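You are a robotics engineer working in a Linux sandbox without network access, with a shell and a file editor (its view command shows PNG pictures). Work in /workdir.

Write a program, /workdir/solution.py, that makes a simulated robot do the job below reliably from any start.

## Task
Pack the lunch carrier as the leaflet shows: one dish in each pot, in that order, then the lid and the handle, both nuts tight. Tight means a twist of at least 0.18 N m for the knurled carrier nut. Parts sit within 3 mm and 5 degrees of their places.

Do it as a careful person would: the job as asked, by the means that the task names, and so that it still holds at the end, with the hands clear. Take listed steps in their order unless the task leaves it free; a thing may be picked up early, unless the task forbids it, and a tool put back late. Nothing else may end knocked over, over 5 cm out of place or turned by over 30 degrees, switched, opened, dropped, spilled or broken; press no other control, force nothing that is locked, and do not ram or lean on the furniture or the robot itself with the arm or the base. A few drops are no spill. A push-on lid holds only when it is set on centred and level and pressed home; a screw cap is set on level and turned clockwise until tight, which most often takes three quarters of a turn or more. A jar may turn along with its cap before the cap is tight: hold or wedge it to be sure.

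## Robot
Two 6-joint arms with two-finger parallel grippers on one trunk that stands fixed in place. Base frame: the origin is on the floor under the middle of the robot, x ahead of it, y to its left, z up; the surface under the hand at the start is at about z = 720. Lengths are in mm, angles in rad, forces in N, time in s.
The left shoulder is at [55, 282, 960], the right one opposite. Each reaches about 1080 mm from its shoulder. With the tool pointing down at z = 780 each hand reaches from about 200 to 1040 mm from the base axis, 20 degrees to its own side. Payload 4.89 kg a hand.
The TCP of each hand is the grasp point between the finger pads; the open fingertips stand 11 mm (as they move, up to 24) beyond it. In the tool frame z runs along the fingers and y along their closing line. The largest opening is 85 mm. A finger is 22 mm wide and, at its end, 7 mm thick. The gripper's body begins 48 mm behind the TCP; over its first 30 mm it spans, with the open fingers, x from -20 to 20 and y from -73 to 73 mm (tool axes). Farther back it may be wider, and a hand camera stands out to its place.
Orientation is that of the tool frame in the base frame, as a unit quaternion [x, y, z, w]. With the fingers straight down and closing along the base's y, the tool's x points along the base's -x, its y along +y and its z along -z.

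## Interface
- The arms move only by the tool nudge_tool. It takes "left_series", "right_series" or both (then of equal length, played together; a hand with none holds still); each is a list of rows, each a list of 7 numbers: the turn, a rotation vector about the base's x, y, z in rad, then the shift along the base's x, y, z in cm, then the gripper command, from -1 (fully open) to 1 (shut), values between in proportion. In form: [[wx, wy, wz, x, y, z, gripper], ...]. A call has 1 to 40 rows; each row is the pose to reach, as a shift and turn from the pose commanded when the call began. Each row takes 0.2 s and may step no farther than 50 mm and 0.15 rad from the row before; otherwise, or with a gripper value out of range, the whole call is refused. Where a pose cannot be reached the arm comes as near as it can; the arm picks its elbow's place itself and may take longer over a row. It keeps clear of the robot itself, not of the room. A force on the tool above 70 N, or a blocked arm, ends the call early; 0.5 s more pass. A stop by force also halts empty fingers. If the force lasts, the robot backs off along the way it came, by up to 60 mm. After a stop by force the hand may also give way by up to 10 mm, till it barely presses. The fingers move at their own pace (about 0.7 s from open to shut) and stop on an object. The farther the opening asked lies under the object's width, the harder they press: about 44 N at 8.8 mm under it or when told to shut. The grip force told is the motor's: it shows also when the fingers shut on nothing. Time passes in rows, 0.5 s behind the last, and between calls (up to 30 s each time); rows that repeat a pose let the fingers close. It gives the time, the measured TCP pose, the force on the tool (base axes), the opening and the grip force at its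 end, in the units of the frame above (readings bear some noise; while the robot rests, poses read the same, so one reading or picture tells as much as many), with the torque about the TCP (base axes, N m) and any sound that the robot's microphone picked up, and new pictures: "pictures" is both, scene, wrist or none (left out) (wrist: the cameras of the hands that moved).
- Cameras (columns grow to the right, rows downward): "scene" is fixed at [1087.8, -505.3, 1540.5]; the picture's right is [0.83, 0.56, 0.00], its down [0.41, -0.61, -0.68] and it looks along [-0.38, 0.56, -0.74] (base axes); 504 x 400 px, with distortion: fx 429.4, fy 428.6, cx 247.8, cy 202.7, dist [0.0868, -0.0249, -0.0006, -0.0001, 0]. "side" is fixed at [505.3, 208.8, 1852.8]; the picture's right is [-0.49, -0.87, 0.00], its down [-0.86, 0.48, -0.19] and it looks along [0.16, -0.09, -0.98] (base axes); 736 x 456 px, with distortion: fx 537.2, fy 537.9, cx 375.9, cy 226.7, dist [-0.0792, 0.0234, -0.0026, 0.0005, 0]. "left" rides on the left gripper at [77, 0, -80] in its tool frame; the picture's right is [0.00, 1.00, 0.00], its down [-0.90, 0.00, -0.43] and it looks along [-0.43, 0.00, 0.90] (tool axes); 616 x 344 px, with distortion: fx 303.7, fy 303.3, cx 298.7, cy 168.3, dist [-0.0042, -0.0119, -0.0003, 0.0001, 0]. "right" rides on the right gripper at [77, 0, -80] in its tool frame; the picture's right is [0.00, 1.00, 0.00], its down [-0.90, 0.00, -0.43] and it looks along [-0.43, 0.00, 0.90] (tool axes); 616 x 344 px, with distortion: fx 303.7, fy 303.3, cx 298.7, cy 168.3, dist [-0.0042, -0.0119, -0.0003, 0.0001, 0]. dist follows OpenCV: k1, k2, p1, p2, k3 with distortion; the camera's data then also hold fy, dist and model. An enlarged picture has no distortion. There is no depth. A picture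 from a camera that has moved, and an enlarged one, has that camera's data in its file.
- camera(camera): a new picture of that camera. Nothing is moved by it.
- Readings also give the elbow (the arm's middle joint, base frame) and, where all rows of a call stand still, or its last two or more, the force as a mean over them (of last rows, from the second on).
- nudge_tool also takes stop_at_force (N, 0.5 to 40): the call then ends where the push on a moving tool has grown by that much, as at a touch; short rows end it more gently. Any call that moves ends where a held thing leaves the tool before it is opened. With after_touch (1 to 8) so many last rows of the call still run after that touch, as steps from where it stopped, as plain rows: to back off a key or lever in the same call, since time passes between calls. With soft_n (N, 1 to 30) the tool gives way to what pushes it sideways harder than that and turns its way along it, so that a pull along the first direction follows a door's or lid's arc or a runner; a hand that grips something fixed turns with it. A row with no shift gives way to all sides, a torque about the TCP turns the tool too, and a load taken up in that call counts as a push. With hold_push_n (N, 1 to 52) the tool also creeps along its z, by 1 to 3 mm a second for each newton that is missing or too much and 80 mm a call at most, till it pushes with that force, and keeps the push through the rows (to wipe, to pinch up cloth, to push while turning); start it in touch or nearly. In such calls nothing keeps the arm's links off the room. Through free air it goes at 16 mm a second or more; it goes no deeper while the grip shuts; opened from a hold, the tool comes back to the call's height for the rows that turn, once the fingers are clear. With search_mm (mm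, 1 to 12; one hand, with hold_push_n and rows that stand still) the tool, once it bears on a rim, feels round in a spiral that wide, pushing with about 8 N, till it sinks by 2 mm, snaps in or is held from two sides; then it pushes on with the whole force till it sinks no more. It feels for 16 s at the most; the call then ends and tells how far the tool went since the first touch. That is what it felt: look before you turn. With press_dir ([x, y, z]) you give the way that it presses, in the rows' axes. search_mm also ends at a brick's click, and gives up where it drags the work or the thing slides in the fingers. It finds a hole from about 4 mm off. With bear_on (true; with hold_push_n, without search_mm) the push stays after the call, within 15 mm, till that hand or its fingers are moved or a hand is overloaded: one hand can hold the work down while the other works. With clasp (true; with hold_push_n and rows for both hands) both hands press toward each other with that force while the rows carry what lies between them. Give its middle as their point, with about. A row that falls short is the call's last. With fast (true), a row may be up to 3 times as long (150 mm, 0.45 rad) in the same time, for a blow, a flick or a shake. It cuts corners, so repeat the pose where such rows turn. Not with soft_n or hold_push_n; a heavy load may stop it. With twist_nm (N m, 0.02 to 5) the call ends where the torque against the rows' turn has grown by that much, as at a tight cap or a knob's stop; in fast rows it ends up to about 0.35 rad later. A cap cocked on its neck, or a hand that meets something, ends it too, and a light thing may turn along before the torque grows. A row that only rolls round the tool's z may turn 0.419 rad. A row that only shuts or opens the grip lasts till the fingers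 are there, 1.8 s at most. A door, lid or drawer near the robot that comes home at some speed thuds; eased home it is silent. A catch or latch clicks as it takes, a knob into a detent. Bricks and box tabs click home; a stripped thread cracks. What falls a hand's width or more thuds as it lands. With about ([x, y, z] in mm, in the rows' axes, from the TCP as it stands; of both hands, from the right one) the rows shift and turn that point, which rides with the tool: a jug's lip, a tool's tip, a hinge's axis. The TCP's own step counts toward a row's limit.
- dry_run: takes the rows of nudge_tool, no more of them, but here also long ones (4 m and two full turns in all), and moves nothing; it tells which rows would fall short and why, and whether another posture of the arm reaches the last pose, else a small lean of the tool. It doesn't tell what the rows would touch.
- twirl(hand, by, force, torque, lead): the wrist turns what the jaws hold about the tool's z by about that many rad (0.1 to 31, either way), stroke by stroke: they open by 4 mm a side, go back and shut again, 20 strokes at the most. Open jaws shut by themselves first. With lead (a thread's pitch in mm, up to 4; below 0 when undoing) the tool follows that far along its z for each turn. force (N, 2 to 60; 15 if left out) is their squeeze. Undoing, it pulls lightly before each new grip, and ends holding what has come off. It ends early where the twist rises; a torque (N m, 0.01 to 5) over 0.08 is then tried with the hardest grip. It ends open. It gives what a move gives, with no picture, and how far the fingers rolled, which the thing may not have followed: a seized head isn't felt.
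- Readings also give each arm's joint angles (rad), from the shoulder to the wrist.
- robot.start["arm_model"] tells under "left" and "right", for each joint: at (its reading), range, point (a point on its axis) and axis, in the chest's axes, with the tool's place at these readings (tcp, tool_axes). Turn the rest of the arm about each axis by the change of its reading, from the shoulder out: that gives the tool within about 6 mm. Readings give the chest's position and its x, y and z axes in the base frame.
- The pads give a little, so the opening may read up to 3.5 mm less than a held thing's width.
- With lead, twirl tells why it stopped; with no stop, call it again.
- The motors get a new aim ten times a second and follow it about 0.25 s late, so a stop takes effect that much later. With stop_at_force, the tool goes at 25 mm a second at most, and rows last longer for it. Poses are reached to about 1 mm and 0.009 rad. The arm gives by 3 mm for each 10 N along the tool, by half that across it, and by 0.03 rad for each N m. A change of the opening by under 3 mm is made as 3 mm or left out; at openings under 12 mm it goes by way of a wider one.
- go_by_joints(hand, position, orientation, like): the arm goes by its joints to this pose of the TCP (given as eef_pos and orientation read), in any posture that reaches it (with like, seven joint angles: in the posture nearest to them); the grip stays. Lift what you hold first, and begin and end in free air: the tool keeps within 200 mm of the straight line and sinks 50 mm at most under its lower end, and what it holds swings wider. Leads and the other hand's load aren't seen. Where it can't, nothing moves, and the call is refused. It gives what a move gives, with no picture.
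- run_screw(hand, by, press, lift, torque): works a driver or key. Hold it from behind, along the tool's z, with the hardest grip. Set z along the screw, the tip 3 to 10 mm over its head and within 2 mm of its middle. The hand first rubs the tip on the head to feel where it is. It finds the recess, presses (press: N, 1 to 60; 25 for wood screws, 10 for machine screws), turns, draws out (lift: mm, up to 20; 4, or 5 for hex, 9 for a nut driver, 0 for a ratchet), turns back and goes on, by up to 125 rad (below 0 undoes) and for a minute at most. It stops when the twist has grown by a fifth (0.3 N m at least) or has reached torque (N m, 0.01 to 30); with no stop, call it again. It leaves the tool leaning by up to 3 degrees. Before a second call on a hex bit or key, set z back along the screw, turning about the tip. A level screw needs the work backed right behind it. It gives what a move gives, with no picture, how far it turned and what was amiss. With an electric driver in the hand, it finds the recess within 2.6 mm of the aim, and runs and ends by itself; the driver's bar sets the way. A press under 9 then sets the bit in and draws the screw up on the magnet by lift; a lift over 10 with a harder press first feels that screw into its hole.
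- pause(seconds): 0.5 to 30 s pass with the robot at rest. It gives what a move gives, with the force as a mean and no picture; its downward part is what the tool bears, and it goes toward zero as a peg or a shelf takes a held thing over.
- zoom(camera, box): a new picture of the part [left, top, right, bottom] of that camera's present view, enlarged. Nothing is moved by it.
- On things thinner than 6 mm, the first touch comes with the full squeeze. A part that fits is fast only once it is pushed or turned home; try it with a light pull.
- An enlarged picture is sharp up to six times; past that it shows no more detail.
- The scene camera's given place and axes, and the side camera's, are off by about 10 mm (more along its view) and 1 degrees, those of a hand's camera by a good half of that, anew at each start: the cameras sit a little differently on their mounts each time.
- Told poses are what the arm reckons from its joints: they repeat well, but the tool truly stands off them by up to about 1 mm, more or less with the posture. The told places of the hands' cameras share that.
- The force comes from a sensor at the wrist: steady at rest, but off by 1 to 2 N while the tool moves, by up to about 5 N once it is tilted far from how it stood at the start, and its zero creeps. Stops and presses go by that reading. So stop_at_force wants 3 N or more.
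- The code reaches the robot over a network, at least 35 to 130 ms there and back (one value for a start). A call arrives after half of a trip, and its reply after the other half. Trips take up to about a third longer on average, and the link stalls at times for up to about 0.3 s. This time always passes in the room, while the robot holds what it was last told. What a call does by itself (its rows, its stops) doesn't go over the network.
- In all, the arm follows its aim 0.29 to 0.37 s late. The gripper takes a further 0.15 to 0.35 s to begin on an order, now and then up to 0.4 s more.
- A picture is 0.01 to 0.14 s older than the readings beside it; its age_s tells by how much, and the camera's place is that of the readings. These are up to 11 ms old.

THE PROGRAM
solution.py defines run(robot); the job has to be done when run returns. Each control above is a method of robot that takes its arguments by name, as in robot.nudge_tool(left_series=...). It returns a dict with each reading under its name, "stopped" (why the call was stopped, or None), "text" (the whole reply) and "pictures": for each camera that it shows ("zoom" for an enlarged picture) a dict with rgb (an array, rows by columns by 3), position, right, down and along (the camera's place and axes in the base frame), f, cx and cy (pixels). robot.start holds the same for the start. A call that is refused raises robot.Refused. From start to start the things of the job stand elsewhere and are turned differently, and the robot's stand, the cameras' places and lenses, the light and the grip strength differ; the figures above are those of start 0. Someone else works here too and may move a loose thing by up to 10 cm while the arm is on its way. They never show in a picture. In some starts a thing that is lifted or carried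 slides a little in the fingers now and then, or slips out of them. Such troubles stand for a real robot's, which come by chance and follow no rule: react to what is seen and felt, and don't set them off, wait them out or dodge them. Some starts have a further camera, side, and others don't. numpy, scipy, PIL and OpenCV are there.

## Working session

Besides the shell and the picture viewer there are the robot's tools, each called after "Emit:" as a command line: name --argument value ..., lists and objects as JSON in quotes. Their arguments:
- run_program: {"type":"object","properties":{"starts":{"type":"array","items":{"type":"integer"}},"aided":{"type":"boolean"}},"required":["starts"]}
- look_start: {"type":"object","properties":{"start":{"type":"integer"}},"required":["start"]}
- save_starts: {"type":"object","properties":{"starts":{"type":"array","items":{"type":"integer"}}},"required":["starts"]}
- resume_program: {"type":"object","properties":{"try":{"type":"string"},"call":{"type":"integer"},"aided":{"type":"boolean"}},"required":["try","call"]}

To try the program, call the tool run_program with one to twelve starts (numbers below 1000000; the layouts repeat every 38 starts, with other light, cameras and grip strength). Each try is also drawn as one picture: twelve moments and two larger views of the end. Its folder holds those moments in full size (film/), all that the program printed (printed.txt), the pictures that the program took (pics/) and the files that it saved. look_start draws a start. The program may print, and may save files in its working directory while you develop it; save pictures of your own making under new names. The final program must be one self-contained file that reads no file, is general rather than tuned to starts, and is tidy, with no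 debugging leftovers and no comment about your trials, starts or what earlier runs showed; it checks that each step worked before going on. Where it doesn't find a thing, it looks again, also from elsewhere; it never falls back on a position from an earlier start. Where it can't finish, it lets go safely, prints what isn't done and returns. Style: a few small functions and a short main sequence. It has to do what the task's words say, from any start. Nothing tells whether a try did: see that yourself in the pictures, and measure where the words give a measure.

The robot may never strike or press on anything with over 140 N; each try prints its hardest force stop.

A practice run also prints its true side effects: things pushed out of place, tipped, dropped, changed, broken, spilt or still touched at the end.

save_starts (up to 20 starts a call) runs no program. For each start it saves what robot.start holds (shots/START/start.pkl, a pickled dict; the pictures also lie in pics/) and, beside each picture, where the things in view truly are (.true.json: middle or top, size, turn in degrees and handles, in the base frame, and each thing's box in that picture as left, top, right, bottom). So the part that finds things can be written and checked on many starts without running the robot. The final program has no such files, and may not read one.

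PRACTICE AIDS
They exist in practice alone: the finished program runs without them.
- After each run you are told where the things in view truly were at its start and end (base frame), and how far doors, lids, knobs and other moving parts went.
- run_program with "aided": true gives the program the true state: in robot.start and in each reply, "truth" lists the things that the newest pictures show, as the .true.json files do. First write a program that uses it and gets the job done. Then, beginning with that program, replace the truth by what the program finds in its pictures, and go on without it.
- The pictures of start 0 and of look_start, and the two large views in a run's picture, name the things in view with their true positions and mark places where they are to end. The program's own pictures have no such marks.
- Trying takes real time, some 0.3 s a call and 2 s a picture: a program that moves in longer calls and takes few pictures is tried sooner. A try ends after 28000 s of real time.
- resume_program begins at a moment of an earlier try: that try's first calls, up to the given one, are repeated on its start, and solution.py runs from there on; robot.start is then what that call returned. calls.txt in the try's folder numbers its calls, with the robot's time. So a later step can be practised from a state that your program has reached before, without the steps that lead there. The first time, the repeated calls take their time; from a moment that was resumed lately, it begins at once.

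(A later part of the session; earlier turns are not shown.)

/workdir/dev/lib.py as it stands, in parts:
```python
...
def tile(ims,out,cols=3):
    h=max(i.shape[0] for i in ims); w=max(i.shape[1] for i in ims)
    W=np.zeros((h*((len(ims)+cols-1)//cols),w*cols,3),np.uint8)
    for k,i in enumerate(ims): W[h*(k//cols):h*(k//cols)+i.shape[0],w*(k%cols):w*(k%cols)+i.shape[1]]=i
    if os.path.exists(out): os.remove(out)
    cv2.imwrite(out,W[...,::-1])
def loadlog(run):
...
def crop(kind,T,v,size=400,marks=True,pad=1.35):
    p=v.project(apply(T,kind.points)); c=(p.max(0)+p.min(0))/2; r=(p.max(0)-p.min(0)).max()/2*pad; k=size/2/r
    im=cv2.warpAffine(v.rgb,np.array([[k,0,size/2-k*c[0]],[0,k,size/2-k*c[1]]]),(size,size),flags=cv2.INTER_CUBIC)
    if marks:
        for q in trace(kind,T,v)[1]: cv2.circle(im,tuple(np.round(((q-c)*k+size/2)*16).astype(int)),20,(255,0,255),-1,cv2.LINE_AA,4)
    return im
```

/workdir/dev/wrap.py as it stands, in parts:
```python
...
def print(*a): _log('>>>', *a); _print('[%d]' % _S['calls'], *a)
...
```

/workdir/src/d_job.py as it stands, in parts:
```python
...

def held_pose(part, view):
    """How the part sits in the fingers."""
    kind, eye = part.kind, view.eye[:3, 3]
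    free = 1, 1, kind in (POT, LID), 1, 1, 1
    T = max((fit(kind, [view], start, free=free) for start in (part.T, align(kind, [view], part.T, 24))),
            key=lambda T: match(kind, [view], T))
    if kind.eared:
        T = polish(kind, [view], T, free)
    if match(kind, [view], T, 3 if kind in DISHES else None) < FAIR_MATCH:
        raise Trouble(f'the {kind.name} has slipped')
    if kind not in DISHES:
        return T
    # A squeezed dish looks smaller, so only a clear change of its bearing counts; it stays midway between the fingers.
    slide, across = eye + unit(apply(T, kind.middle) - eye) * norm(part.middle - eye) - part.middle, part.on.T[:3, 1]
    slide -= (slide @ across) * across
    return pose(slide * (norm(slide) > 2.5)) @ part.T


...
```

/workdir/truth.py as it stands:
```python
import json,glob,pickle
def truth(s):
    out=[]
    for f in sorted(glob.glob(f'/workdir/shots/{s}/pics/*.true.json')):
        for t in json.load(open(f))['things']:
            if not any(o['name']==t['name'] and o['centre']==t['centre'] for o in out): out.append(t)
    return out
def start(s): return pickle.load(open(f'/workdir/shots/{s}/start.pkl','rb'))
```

```bash
cd /workdir; ls runs/032_start191; ls runs/032_start191/pics | head -10; for s in 191 194; do echo == $s; awk '/PACK (corn|pork)/{p=1} p' runs/032_start$s/log.txt | cut -c1-190 | head -70; done
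```

```text
calls.txt
film
film.png
log.pkl
log.txt
pics
printed.txt
solution.py
000_left.json
000_left.png
000_right.json
000_right.png
000_scene.json
000_scene.png
000_side.json
000_side.png
003_zoom.json
003_zoom.png
== 191
[ 139   217 p55] PACK corn cake
[ 139   217 p55] PLAN corn cake 1 ('right', array([-0., -0.,  0.]), array([-0. , -0. , -0.5])) 1.6s
[ 144   228 p57]  see pot right match 0.83 [790.9  -0.7 735.2] yaw 91.4 tilt 0.0 ERR [ 0.9  0.3 -1.1] yaw -0.6 tilt 0.0 0.2s
[ 144   228 p57]    carrier 0.83 [790.9  -0.8 729.5] yaw -88.9 tilt 0.0 ERR [ 0.9  0.2 -0.8] yaw 0.1 tilt 0.0
[ 148   235 p59]  see corn cake right match 0.96 [ 612.4 -414.1  728.6] yaw 1.7 tilt 0.0 ERR [ 0.4 -0.1  0.1] yaw 0.0 tilt 0.0 0.0s
[ 152   241 p60]  see corn cake right match 0.96 [ 612.2 -414.1  728.9] yaw 1.5 tilt 0.0 ERR [ 0.2 -0.1  0.4] yaw 0.0 tilt 0.0 0.1s
[ 161   257 p60]    pinch 56 opening 49.6 width 49.3 force 2.2 calls 7
[ 166   265 p61]    load ['corn cake 0.84', 'frame 0.94'] w 49.3 2.2 d [0. 0. 0.] [-0.  0. -0.] frame d [-0.06 -0.17] |  [0.4 0.3 0.7] yaw 0.0 tilt 0.1 |  [ 0.8  0.1 -0.8] yaw 0.1 tilt 0.0
[ 170   273 p61]    release corn cake [ 0.41  0.09 11.81] gf 2.0
[ 178   283 p63]  see pot right match 0.90 [790.8  -0.7 734.7] yaw 91.4 tilt 0.0 ERR [ 0.8  0.3 -1.6] yaw -0.6 tilt 0.0 0.1s
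[ 178   283 p63]    carrier 0.87 [790.9  -0.7 729.1] yaw -88.8 tilt 0.0 ERR [ 0.9  0.3 -1.2] yaw 0.2 tilt 0.0
[ 182   287 p65]  see corn cake right match 0.97 [790.8  -1.8 740.9] yaw -29.4 tilt 0.0 ERR [0.8 0.2 0.4] yaw 0.0 tilt 0.0 0.0s
[ 182   287 p65] PACK pot
[ 182   287 p65] PLAN pot 1 ('left', array([-0.  , -0.  ,  0.53]), array([ 0.  ,  0.  , -1.55])) 0.4s
[ 187   296 p67]  see pot left match 0.88 [791.3  -0.7 735.8] yaw 91.7 tilt 0.0 ERR [ 1.3  0.3 -0.5] yaw -0.3 tilt 0.0 0.1s
[ 187   296 p67]    carrier 0.91 [791.2  -0.5 730.1] yaw -88.5 tilt 0.0 ERR [ 1.2  0.5 -0.2] yaw 0.5 tilt 0.0
[ 191   301 p69]  see pot left match 0.91 [865.9 224.3 728.9] yaw -149.7 tilt 0.0 ERR [ 0.9  0.3 -1.4] yaw 0.3 tilt 0.0 0.2s
[ 195   306 p70]  see pot left match 0.91 [865.7 224.3 729.3] yaw -149.7 tilt 0.0 ERR [ 0.7  0.3 -1. ] yaw 0.3 tilt 0.0 0.2s
[ 203   321 p71]    load ['pot 0.89', 'frame 0.94'] w 4.8 43.3 d [ 0.44 -0.37 -0.08] [0.24 0.06 0.03] frame d [-0.38 -0.26] |  [ 0.4  0.  -0.8] yaw 0.6 tilt 0.2 |  [ 0.8  0.2 -0.2] yaw 0.5 t
[ 208   335 p71]    stop left stopped in row 8 (left hand): the force on the tool changed  [738.0, -2.4, 813.1] [-0.4, 0.9, -0.2] 4.8 []
[ 208   335 p71]    release pot [-0.02  0.06 39.55] gf 43.2
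[ 216   347 p73]  see pot left match 0.87 [791.   -0.7 769.2] yaw 91.4 tilt 0.0 ERR [ 1.   0.3 -1.1] yaw 0.4 tilt 0.0 0.1s
[ 216   347 p73]    carrier 0.89 [791.   -0.7 729.4] yaw -88.5 tilt 0.0 ERR [ 1.   0.3 -0.9] yaw 0.5 tilt 0.0
[ 220   352 p75]  see pot left match 0.86 [791.   -0.6 769.4] yaw 91.4 tilt 0.0 ERR [ 1.   0.4 -0.9] yaw 0.4 tilt 0.0 0.1s
[ 220   352 p75] PACK pork patty
[ 220   352 p75] PLAN pork patty 1 ('right', array([-0.,  0.,  0.]), array([-0. ,  0. , -0.5])) 1.2s
[ 225   363 p77]  see pot right match 0.85 [790.7  -0.7 768.4] yaw 91.2 tilt 0.0 ERR [ 0.7  0.3 -1.9] yaw 0.2 tilt 0.0 0.1s
[ 225   363 p77]    carrier 0.81 [790.9  -0.8 728.7] yaw -88.9 tilt 0.0 ERR [ 0.9  0.2 -1.5] yaw 0.1 tilt 0.0
[ 229   370 p79]  see pork patty right match 0.98 [ 745.3 -405.9  732.9] yaw -1.5 tilt 0.0 ERR [ 0.3  0.1 -2.1] yaw 0.0 tilt 0.0 0.0s
[ 233   376 p80]  see pork patty right match 0.97 [ 745.3 -405.8  733.1] yaw -1.5 tilt 0.0 ERR [ 0.3  0.2 -1.9] yaw 0.0 tilt 0.0 0.0s
[ 242   392 p80]    stop right stopped in row 5 (right hand): the held thing left the tool; [745.6, -406.1, 757.7] [0.2, 0.2, 0.0] 52.0 []
[ 287   459 p80]    stop right stopped in row 5 (right hand): the held thing left the tool; [745.6, -406.1, 758.1] [0.3, 0.2, 0.0] 48.3 []
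[ 290   462 p80]    pinch 54 opening 47.7 width 48.0 force 1.6 calls 55
[ 295   470 p81]    load ['pork patty 0.85', 'frame 0.84'] w 48.0 1.7 d [0. 0. 0.] [-0.  0. -0.] frame d [0.06 0.15] |  [ 0.2 -0.  -1.5] yaw 0.0 tilt 0.1 |  [ 0.9  0.3 -1.5] yaw 0.1 tilt 0.0
[ 299   478 p81]    release pork patty [ 0.45  0.59 46.18] gf 1.6
[ 307   489 p83]  see pot right match 0.87 [790.8  -0.6 768.5] yaw 91.2 tilt 0.0 ERR [ 0.8  0.4 -1.8] yaw 0.2 tilt 0.0 0.1s
[ 307   489 p83]    carrier 0.84 [790.9  -0.7 728.8] yaw -88.9 tilt 0.0 ERR [ 0.9  0.3 -1.4] yaw 0.1 tilt 0.0
[ 311   493 p85]  see pork patty right match 0.75 [796.    0.7 773.9] yaw -72.8 tilt 41.6 ERR [-0.6 -1.9 -5.6] yaw 0.0 tilt 41.6 0.6s
[ 311   493 p85] PLAN pork patty 1 None 1.0s
[ 311   493 p85] PLAN pork patty 6 ('left', array([-0.02,  0.07,  0.55]), array([-0.4 ,  0.69,  0.52])) 1.8s
[ 316   505 p87]  see pork patty left match 0.77 [796.7   1.6 774.6] yaw 45.7 tilt 41.0 ERR [ 0.7 -1.6 -4.8] yaw 0.0 tilt 41.0 0.5s
[ 320   512 p88]  see pork patty left match 0.62 [792.8   1.2 775.7] yaw 110.9 tilt 0.0 ERR [ 1.8  2.2 -1.3] yaw 0.0 tilt 0.0 0.9s
[ 320   512 p88] >>> Trying again: the pork patty has shifted.
[ 328   527 p90]  see pot right match 0.87 [791.   -0.8 769. ] yaw 91.2 tilt 0.0 ERR [ 1.   0.2 -1.3] yaw 0.2 tilt 0.0 0.1s
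[ 328   527 p90]    carrier 0.85 [791.1  -0.9 729.2] yaw -88.9 tilt 0.0 ERR [ 1.1  0.1 -1. ] yaw 0.1 tilt 0.0
[ 332   530 p92]  see pork patty right match 0.82 [796.1   1.7 774.2] yaw 37.1 tilt 42.0 ERR [-0.1 -1.5 -5.4] yaw 0.0 tilt 42.0 0.6s
[ 332   530 p92] PLAN pork patty 1 None 0.9s
[ 332   530 p92] PLAN pork patty 6 ('left', array([0.02, 0.1 , 0.6 ]), array([-0.4 ,  0.69,  0.52])) 1.3s
[ 337   542 p94]  see pork patty left match 0.74 [796.5   1.9 774.6] yaw 31.1 tilt 40.2 ERR [ 0.6 -1.4 -4.8] yaw 0.0 tilt 40.2 0.6s
[ 341   548 p95]  see pork patty left match 0.71 [796.2   1.9 775. ] yaw 17.5 tilt 43.1 ERR [-0.2 -1.4 -4.7] yaw 0.0 tilt 43.1 1.0s
[ 368   590 p95]    pinch 54 opening 50.7 width 50.9 force 2.4 calls 25
[ 374   602 p95]    release pork patty [711.8  184.73 728.38] gf 1.6
[ 382   614 p97]  see pot left match 0.83 [790.9  -0.7 769.5] yaw 91.5 tilt 0.0 ERR [ 0.9  0.3 -0.8] yaw 0.5 tilt 0.0 0.1s
[ 382   614 p97]    carrier 0.87 [791.   -0.5 729.8] yaw -88.3 tilt 0.0 ERR [ 1.   0.5 -0.4] yaw 0.7 tilt 0.0
[ 386   618 p99]  see pork patty left match 0.67 [713.6 186.5 728.9] yaw 37.7 tilt 0.0 ERR [ 1.6  2.5 -2.1] yaw 0.0 tilt 0.0 0.7s
[ 386   618 p99] PLAN pork patty 1 ('left', array([-0.  ,  0.  ,  0.52]), array([-0.  , -0.  , -0.49])) 3.4s
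[ 390   627 p101]  see pot left match 0.85 [791.3  -0.8 769. ] yaw 91.5 tilt 0.0 ERR [ 1.3  0.2 -1.3] yaw 0.5 tilt 0.0 0.2s
[ 390   627 p101]    carrier 0.88 [791.3  -0.7 729.3] yaw -88.3 tilt 0.0 ERR [ 1.3  0.3 -1. ] yaw 0.7 tilt 0.0
[ 394   632 p103]  see pork patty left match 0.68 [712.4 183.2 727.6] yaw 98.2 tilt 19.9 ERR [ 1.6  2.4 -4. ] yaw 0.0 tilt 19.9 0.8s
[ 394   632 p103] >>> Trying again: the pork patty has shifted.
[ 399   640 p105]  see pot right match 0.85 [790.7  -0.9 769.3] yaw 91.2 tilt 0.0 ERR [ 0.7  0.1 -1. ] yaw 0.2 tilt 0.0 0.1s
[ 399   640 p105]    carrier 0.83 [790.7  -0.9 729.7] yaw -88.9 tilt 0.0 ERR [ 0.7  0.1 -0.6] yaw 0.1 tilt 0.0
[ 404   649 p107]  see pork patty left match 0.69 [712.6 182.5 728.1] yaw 94.0 tilt 20.1 ERR [ 1.7  1.8 -3.6] yaw 0.0 tilt 20.1 0.7s
[ 404   649 p107] PLAN pork patty 1 ('left', array([-0.33,  0.12, -1.05]), array([ 0.  , -0.  ,  0.54])) 2.8s
[ 408   656 p109]  see pot left match 0.87 [791.   -0.5 769.8] yaw 91.5 tilt 0.0 ERR [ 1.   0.5 -0.5] yaw 0.5 tilt 0.0 0.2s
[ 408   656 p109]    carrier 0.88 [791.   -0.4 730. ] yaw -88.4 tilt 0.0 ERR [ 1.   0.6 -0.2] yaw 0.6 tilt 0.0
[ 412   662 p111]  see pork patty left match 0.66 [713.7 186.5 728.7] yaw -52.7 tilt 0.0 ERR [ 1.7  2.5 -2.3] yaw 0.0 tilt 0.0 0.7s
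[ 412   662 p111] >>> Trying again: the pork patty has shifted.
[ 417   670 p113]  see pot right match 0.58 [792.1  -1.7 768. ] yaw 90.7 tilt 0.0 ERR [ 2.1 -0.7 -2.3] yaw -0.3 tilt 0.0 10.8s
[ 417   670 p113]    carrier 0.69 [791.8  -1.4 728.8] yaw -89.2 tilt 0.0 ERR [ 1.8 -0.4 -1.5] yaw -0.2 tilt 0.0
== 194
[ 154   242 p61] PACK corn cake
[ 154   242 p61] PLAN corn cake 1 ('right', array([-0.,  0.,  0.]), array([-0.  ,  0.  ,  0.49])) 1.7s
[ 159   252 p63]  see pot right match 0.92 [811.4 -23.8 736.4] yaw 88.0 tilt 0.0 ERR [-0.6 -0.8  0.1] yaw -0.0 tilt 0.0 0.2s
[ 159   252 p63]    carrier 0.89 [811.3 -23.7 730.9] yaw 88.0 tilt 0.0 ERR [-0.7 -0.7  0.7] yaw 0.0 tilt 0.0
[ 163   257 p65]  see corn cake right match 1.00 [ 811.5 -396.1  733.6] yaw -1.0 tilt 0.0 ERR [-0.5 -1.1  1.1] yaw 0.0 tilt 0.0 0.0s
[ 167   264 p66]  see corn cake right match 0.99 [ 811.4 -396.1  733.7] yaw -0.0 tilt 0.0 ERR [-0.6 -1.1  1.2] yaw 0.0 tilt 0.0 0.1s
[ 173   276 p66]    stop right stopped in row 5 (right hand): the held thing left the tool; [810.9, -395.8, 758.4] [1.1, 0.1, -0.3] 50.0 []
[ 180   287 p66]    stop right stopped in row 5 (right hand): the held thing left the tool; [810.9, -395.8, 758.3] [0.5, 0.4, -0.4] 50.0 []
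[ 190   301 p66]    pinch 56 opening 48.6 width 47.3 force 1.9 calls 21
[ 195   309 p67]    load ['corn cake 0.93', 'frame 0.93'] w 47.3 1.9 d [2.25 0.   1.84] [ 0.  0. -0.] frame d [-0.25  0.08] |  [-2.6 -1.9 -0.1] yaw 0.0 tilt 0.2 |  [-0.9 -0.7  0.7] yaw 0.0 t
[ 199   316 p67]    release corn cake [ 0.51  0.46 12.15] gf 1.7
[ 207   327 p69]  see pot right match 0.92 [811.2 -23.8 736.8] yaw 88.0 tilt 0.0 ERR [-0.8 -0.8  0.5] yaw -0.0 tilt 0.0 0.2s
[ 207   327 p69]    carrier 0.90 [811.2 -23.7 731.2] yaw 88.0 tilt 0.0 ERR [-0.8 -0.7  0.9] yaw 0.0 tilt 0.0
[ 211   331 p71]  see corn cake right match 0.85 [816.6 -23.1 740.6] yaw -101.2 tilt 30.3 ERR [-1.4  0.8 -1.5] yaw 0.0 tilt 30.3 0.6s
[ 211   331 p71] PLAN corn cake 1 None 0.9s
[ 211   331 p71] PLAN corn cake 6 ('right', array([ 0.05,  0.05, -0.55]), array([ 0.58,  0.16, -1.31])) 1.2s
[ 215   337 p73]  see corn cake right match 0.84 [816.5 -23.2 740.9] yaw -32.3 tilt 30.8 ERR [-1.5  0.9 -1.2] yaw 0.0 tilt 30.8 0.6s
[ 219   342 p74]  see corn cake right match 0.83 [816.5 -23.2 740.9] yaw -24.4 tilt 31.7 ERR [-1.8  0.7 -1.3] yaw 0.0 tilt 31.7 0.0s
[ 225   353 p74]    stop right stopped in row 5 (right hand): the held thing left the tool; [811.0, -20.4, 766.4] [0.7, 0.4, -0.3] 50.0 []
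[ 235   367 p74]    pinch 56 opening 49.1 width 47.6 force 1.7 calls 14
[ 241   380 p74]    stop right stopped in row 8 (right hand): the force on the tool changed [682.6, 260.6, 754.5] [0.5, -1.9, -0.7] 47.6 []
[ 241   380 p74]    release corn cake [680.14 268.48 729.31] gf 2.4
[ 249   392 p76]  see pot right match 0.91 [811.6 -23.7 735.6] yaw 88.0 tilt 0.0 ERR [-0.4 -0.7 -0.7] yaw -0.0 tilt 0.0 0.1s
[ 249   392 p76]    carrier 0.88 [811.5 -23.6 730. ] yaw 88.1 tilt 0.0 ERR [-0.5 -0.6 -0.2] yaw 0.1 tilt 0.0
[ 253   397 p78]  see corn cake right match 0.79 [680.4 268.8 728.1] yaw -76.6 tilt 11.1 ERR [ 1.7  0.6 -0.6] yaw 0.0 tilt 11.1 0.7s
[ 253   397 p78] PLAN corn cake 1 ('left', array([-0.16,  0.11, -1.04]), array([0.  , 0.  , 0.49])) 2.5s
[ 258   409 p80]  see pot left match 0.93 [811.5 -23.6 735.1] yaw 88.1 tilt 0.0 ERR [-0.5 -0.6 -1.2] yaw 0.1 tilt 0.0 0.1s
[ 258   409 p80]    carrier 0.89 [811.5 -23.4 729.6] yaw 88.2 tilt 0.0 ERR [-0.5 -0.4 -0.7] yaw 0.2 tilt 0.0
[ 262   414 p82]  see corn cake left match 0.74 [678.2 269.  729.2] yaw 108.3 tilt 21.9 ERR [ 2.1  0.8 -0.1] yaw 0.0 tilt 21.9 0.7s
[ 266   421 p83]  see corn cake left match 0.64 [680.8 270.8 728.6] yaw 129.9 tilt 0.0 ERR [0.8 0.8 0.1] yaw 0.0 tilt 0.0 0.9s
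[ 266   421 p83] >>> Trying again: the corn cake has shifted.
[ 274   435 p85]  see pot right match 0.92 [811.6 -23.9 736.3] yaw 88.0 tilt 0.0 ERR [-0.4 -0.9 -0. ] yaw 0.0 tilt 0.0 0.1s
[ 274   435 p85]    carrier 0.89 [811.5 -23.8 730.7] yaw 88.1 tilt 0.0 ERR [-0.5 -0.8  0.5] yaw 0.1 tilt 0.0
[ 279   443 p87]  see corn cake left match 0.71 [679.5 268.8 727.3] yaw -73.8 tilt 13.1 ERR [ 1.1  0.8 -1.5] yaw 0.0 tilt 13.1 0.7s
[ 279   443 p87] PLAN corn cake 1 ('left', array([-0.18,  0.14, -1.04]), array([ 0.  , -0.  ,  0.49])) 2.4s
[ 283   450 p89]  see pot left match 0.92 [811.5 -23.6 735. ] yaw 88.1 tilt 0.0 ERR [-0.5 -0.6 -1.3] yaw 0.1 tilt 0.0 0.1s
[ 283   450 p89]    carrier 0.90 [811.5 -23.4 729.5] yaw 88.3 tilt 0.0 ERR [-0.5 -0.4 -0.8] yaw 0.3 tilt 0.0
[ 287   455 p91]  see corn cake left match 0.72 [678.2 269.3 728.9] yaw 104.0 tilt 21.3 ERR [ 2.1  0.9 -0.3] yaw 0.0 tilt 21.3 0.5s
[ 291   462 p92]  see corn cake left match 0.63 [679.  268.1 728.4] yaw 117.7 tilt 0.0 ERR [-1.  -1.9 -0.1] yaw 0.0 tilt 0.0 1.0s
[ 291   462 p92] >>> Trying again: the corn cake has shifted.
[ 299   475 p94]  see pot right match 0.91 [811.4 -23.9 736. ] yaw 88.0 tilt 0.0 ERR [-0.6 -0.9 -0.3] yaw -0.0 tilt 0.0 0.1s
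[ 299   475 p94]    carrier 0.89 [811.3 -23.8 730.5] yaw 88.1 tilt 0.0 ERR [-0.7 -0.8  0.3] yaw 0.1 tilt 0.0
[ 304   483 p96]  see corn cake left match 0.71 [678.3 268.5 729.2] yaw 149.1 tilt 23.4 ERR [ 1.9  1.3 -0.3] yaw 0.0 tilt 23.4 0.7s
[ 304   483 p96] PLAN corn cake 1 ('left', array([-0.25,  0.32, -1.04]), array([-0.  , -0.  , -0.56])) 1.9s
[ 308   490 p98]  see pot left match 0.92 [811.5 -23.6 735.2] yaw 88.2 tilt 0.0 ERR [-0.5 -0.6 -1.1] yaw 0.2 tilt 0.0 0.1s
[ 308   490 p98]    carrier 0.89 [811.4 -23.4 729.6] yaw 88.3 tilt 0.0 ERR [-0.6 -0.4 -0.6] yaw 0.3 tilt 0.0
[ 312   495 p100]  see corn cake left match 0.71 [679.4 268.7 727.2] yaw -72.4 tilt 13.4 ERR [ 1.   0.9 -1.6] yaw 0.0 tilt 13.4 0.6s
[ 316   501 p101]  see corn cake left match 0.64 [679.  267.9 728.3] yaw 3.5 tilt 0.0 ERR [-1.  -2.1 -0.2] yaw 0.0 tilt 0.0 0.9s
[ 322   514 p101]    stop left stopped in row 5 (left hand): the held thing left the tool;  [679.2, 268.0, 752.4] [-0.2, 0.2, -0.3] 49.6 []
[ 332   528 p101]    pinch 56 opening 49.1 width 47.3 force 1.9 calls 14
[ 337   536 p102]    load ['corn cake 0.93', 'frame 0.92'] w 47.3 2.1 d [-0.  0.  0.] [-0. -0. -0.] frame d [0.69 0.09] |  [ 0.9 -1.  -0. ] yaw 0.0 tilt 0.3 |  [ 0.1 -0.4 -0.6] yaw 0.3 tilt 
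[ 341   544 p102]    release corn cake [-0.48 -0.14 12.05] gf 2.4
[ 349   554 p104]  see pot left match 0.90 [811.7 -23.5 734.5] yaw 88.1 tilt 0.0 ERR [-0.3 -0.5 -1.8] yaw 0.1 tilt 0.0 0.2s
[ 349   554 p104]    carrier 0.89 [811.7 -23.4 729. ] yaw 88.2 tilt 0.0 ERR [-0.3 -0.4 -1.3] yaw 0.2 tilt 0.0
[ 353   559 p106]  see corn cake left match 0.74 [812.8 -23.2 735.7] yaw -100.1 tilt 0.0 ERR [ 1.8 -0.2 -4.8] yaw 0.0 tilt 0.0 0.7s
[ 353   559 p106] PLAN corn cake 1 ('right', array([-0.  , -0.  ,  0.49]), array([-0.  ,  0.  , -0.82])) 1.7s
[ 358   569 p108]  see pot right match 0.92 [811.4 -24.  736.3] yaw 88.0 tilt 0.0 ERR [-0.6 -1.  -0. ] yaw -0.0 tilt 0.0 0.1s
[ 358   569 p108]    carrier 0.91 [811.3 -23.9 730.8] yaw 88.0 tilt 0.0 ERR [-0.7 -0.9  0.5] yaw 0.0 tilt 0.0
[ 362   573 p110]  see corn cake right match 0.85 [814.6 -24.4 736.5] yaw -91.1 tilt 14.0 ERR [ 0.9 -0.9 -4.3] yaw 0.0 tilt 14.0 0.2s
[ 366   578 p111]  see corn cake right match 0.86 [814.9 -24.1 736.4] yaw 22.5 tilt 15.0 ERR [ 0.9 -1.  -4.5] yaw 0.0 tilt 15.0 0.1s
[ 368   583 p111]    stop right stopped in row 12 (right hand): the force on the tool change [807.4, -23.0, 766.9] [1.2, 0.1, 1.3] 61.5 []
[ 368   583 p111] >>> Trying again: the fingers met something beside the corn cake.
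[ 375   591 p113]  see pot right match 0.91 [812.  -23.7 736.2] yaw 87.7 tilt 0.0 ERR [-0.  -0.7 -0.1] yaw -0.3 tilt 0.0 0.2s
[ 375   591 p113]    carrier 0.85 [811.4 -23.7 730.9] yaw 88.1 tilt 0.0 ERR [-0.6 -0.7  0.7] yaw 0.1 tilt 0.0
[ 379   595 p115]  see corn cake right match 0.87 [815.6 -24.  736. ] yaw 16.9 tilt 14.7 ERR [ 0.7 -0.7 -4.9] yaw 0.0 tilt 14.7 0.0s
[ 379   595 p115] PLAN corn cake 1 None 1.7s
[ 379   595 p115] PLAN corn cake 6 None 1.8s
[ 379   595 p115] >>> Trying again: no way to grasp the corn cake.
[ 383   602 p117]  see pot right match 0.92 [811.9 -23.6 735.7] yaw 87.7 tilt 0.0 ERR [-0.1 -0.6 -0.6] yaw -0.3 tilt 0.0 0.2s
[ 383   602 p117]    carrier 0.86 [811.4 -23.7 730.6] yaw 88.1 tilt 0.0 ERR [-0.6 -0.7  0.3] yaw 0.1 tilt 0.0
```

```bash
cd /workdir; cat > dev/t40.py <<'E'
from lib import *
import sys
rows=[]
for run,kind,ns in [('032_start191','pork patty',(233,295,311,386)),('032_start194','corn cake',(167,195,211,253)),('032_start208','corn cake',None),('032_start196','flan',None)]:
    L=[e for e in loadlog(run) if e['kind']==kind]
    print(run,[(e['tag'],e['n']) for e in L][:14])
    if ns is None:
        hp=[e for e in L if e['tag']=='held_pose'][0]; i=L.index(hp)
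        before=[e for e in L[:i] if e['tag']=='rec'][-1]; after=[e for e in L[i:] if e['tag']=='rec']
        es=[before,hp,after[0]]
    else:
        es=[min(L,key=lambda e:abs(e['n']-n)) for n in ns[:3]]
    vs=[(es[0],es[0]['get']()[-1]),(es[1],es[1]['get']()[-1])]+[(es[2],v) for v in es[2]['get']()[:2]]
    for e,v in vs: rows.append(crop(e['K'],e['T'],v,330,marks=False,pad=1.6))
tile(rows,'/workdir/o40.png',4)
E
PYTHONPATH=dev python dev/t40.py
```

```text
Traceback (most recent call last):
  File "/workdir/dev/t40.py", line 1, in <module>
    from lib import *
  File "/workdir/dev/lib.py", line 4, in <module>
    for f in sorted(glob.glob('/workdir/src/*.py')): exec(compile(open(f).read(),f,'exec'))
                                                     ~~~~^^^^^^^^^^^^^^^^^^^^^^^^^^^^^^^^^^
  File "/workdir/src/a_shapes.py", line 12, in <module>
    import cv2
ModuleNotFoundError: No module named 'cv2'
```

View /workdir/o40.png

```text
The path /workdir/o40.png does not exist. Please provide a valid path.
```

```bash
cd /workdir; PYTHONPATH=dev:$PYTHONPATH python dev/t40.py
```

```text
032_start191 [('rec', 88), ('rec', 229), ('rec', 233), ('held_pose', 295), ('rec', 311), ('rec', 316), ('rec', 320), ('rec', 332), ('rec', 337), ('rec', 341), ('rec', 386), ('rec', 394), ('rec', 404), ('rec', 412)]
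032_start194 [('rec', 106), ('rec', 163), ('rec', 167), ('held_pose', 195), ('rec', 211), ('rec', 215), ('rec', 219), ('rec', 253), ('rec', 262), ('rec', 266), ('rec', 279), ('rec', 287), ('rec', 291), ('rec', 304)]
032_start208 [('rec', 91), ('rec', 151), ('rec', 155), ('held_pose', 190), ('rec', 219), ('rec', 227), ('rec', 235), ('rec', 243), ('rec', 251), ('rec', 259), ('rec', 267), ('rec', 275), ('rec', 283), ('rec', 291)]
032_start196 [('rec', 78), ('rec', 506), ('rec', 510), ('held_pose', 559), ('rec', 575), ('rec', 583), ('rec', 587), ('rec', 600), ('rec', 608), ('rec', 612), ('rec', 646), ('rec', 650), ('rec', 654), ('rec', 671)]
```

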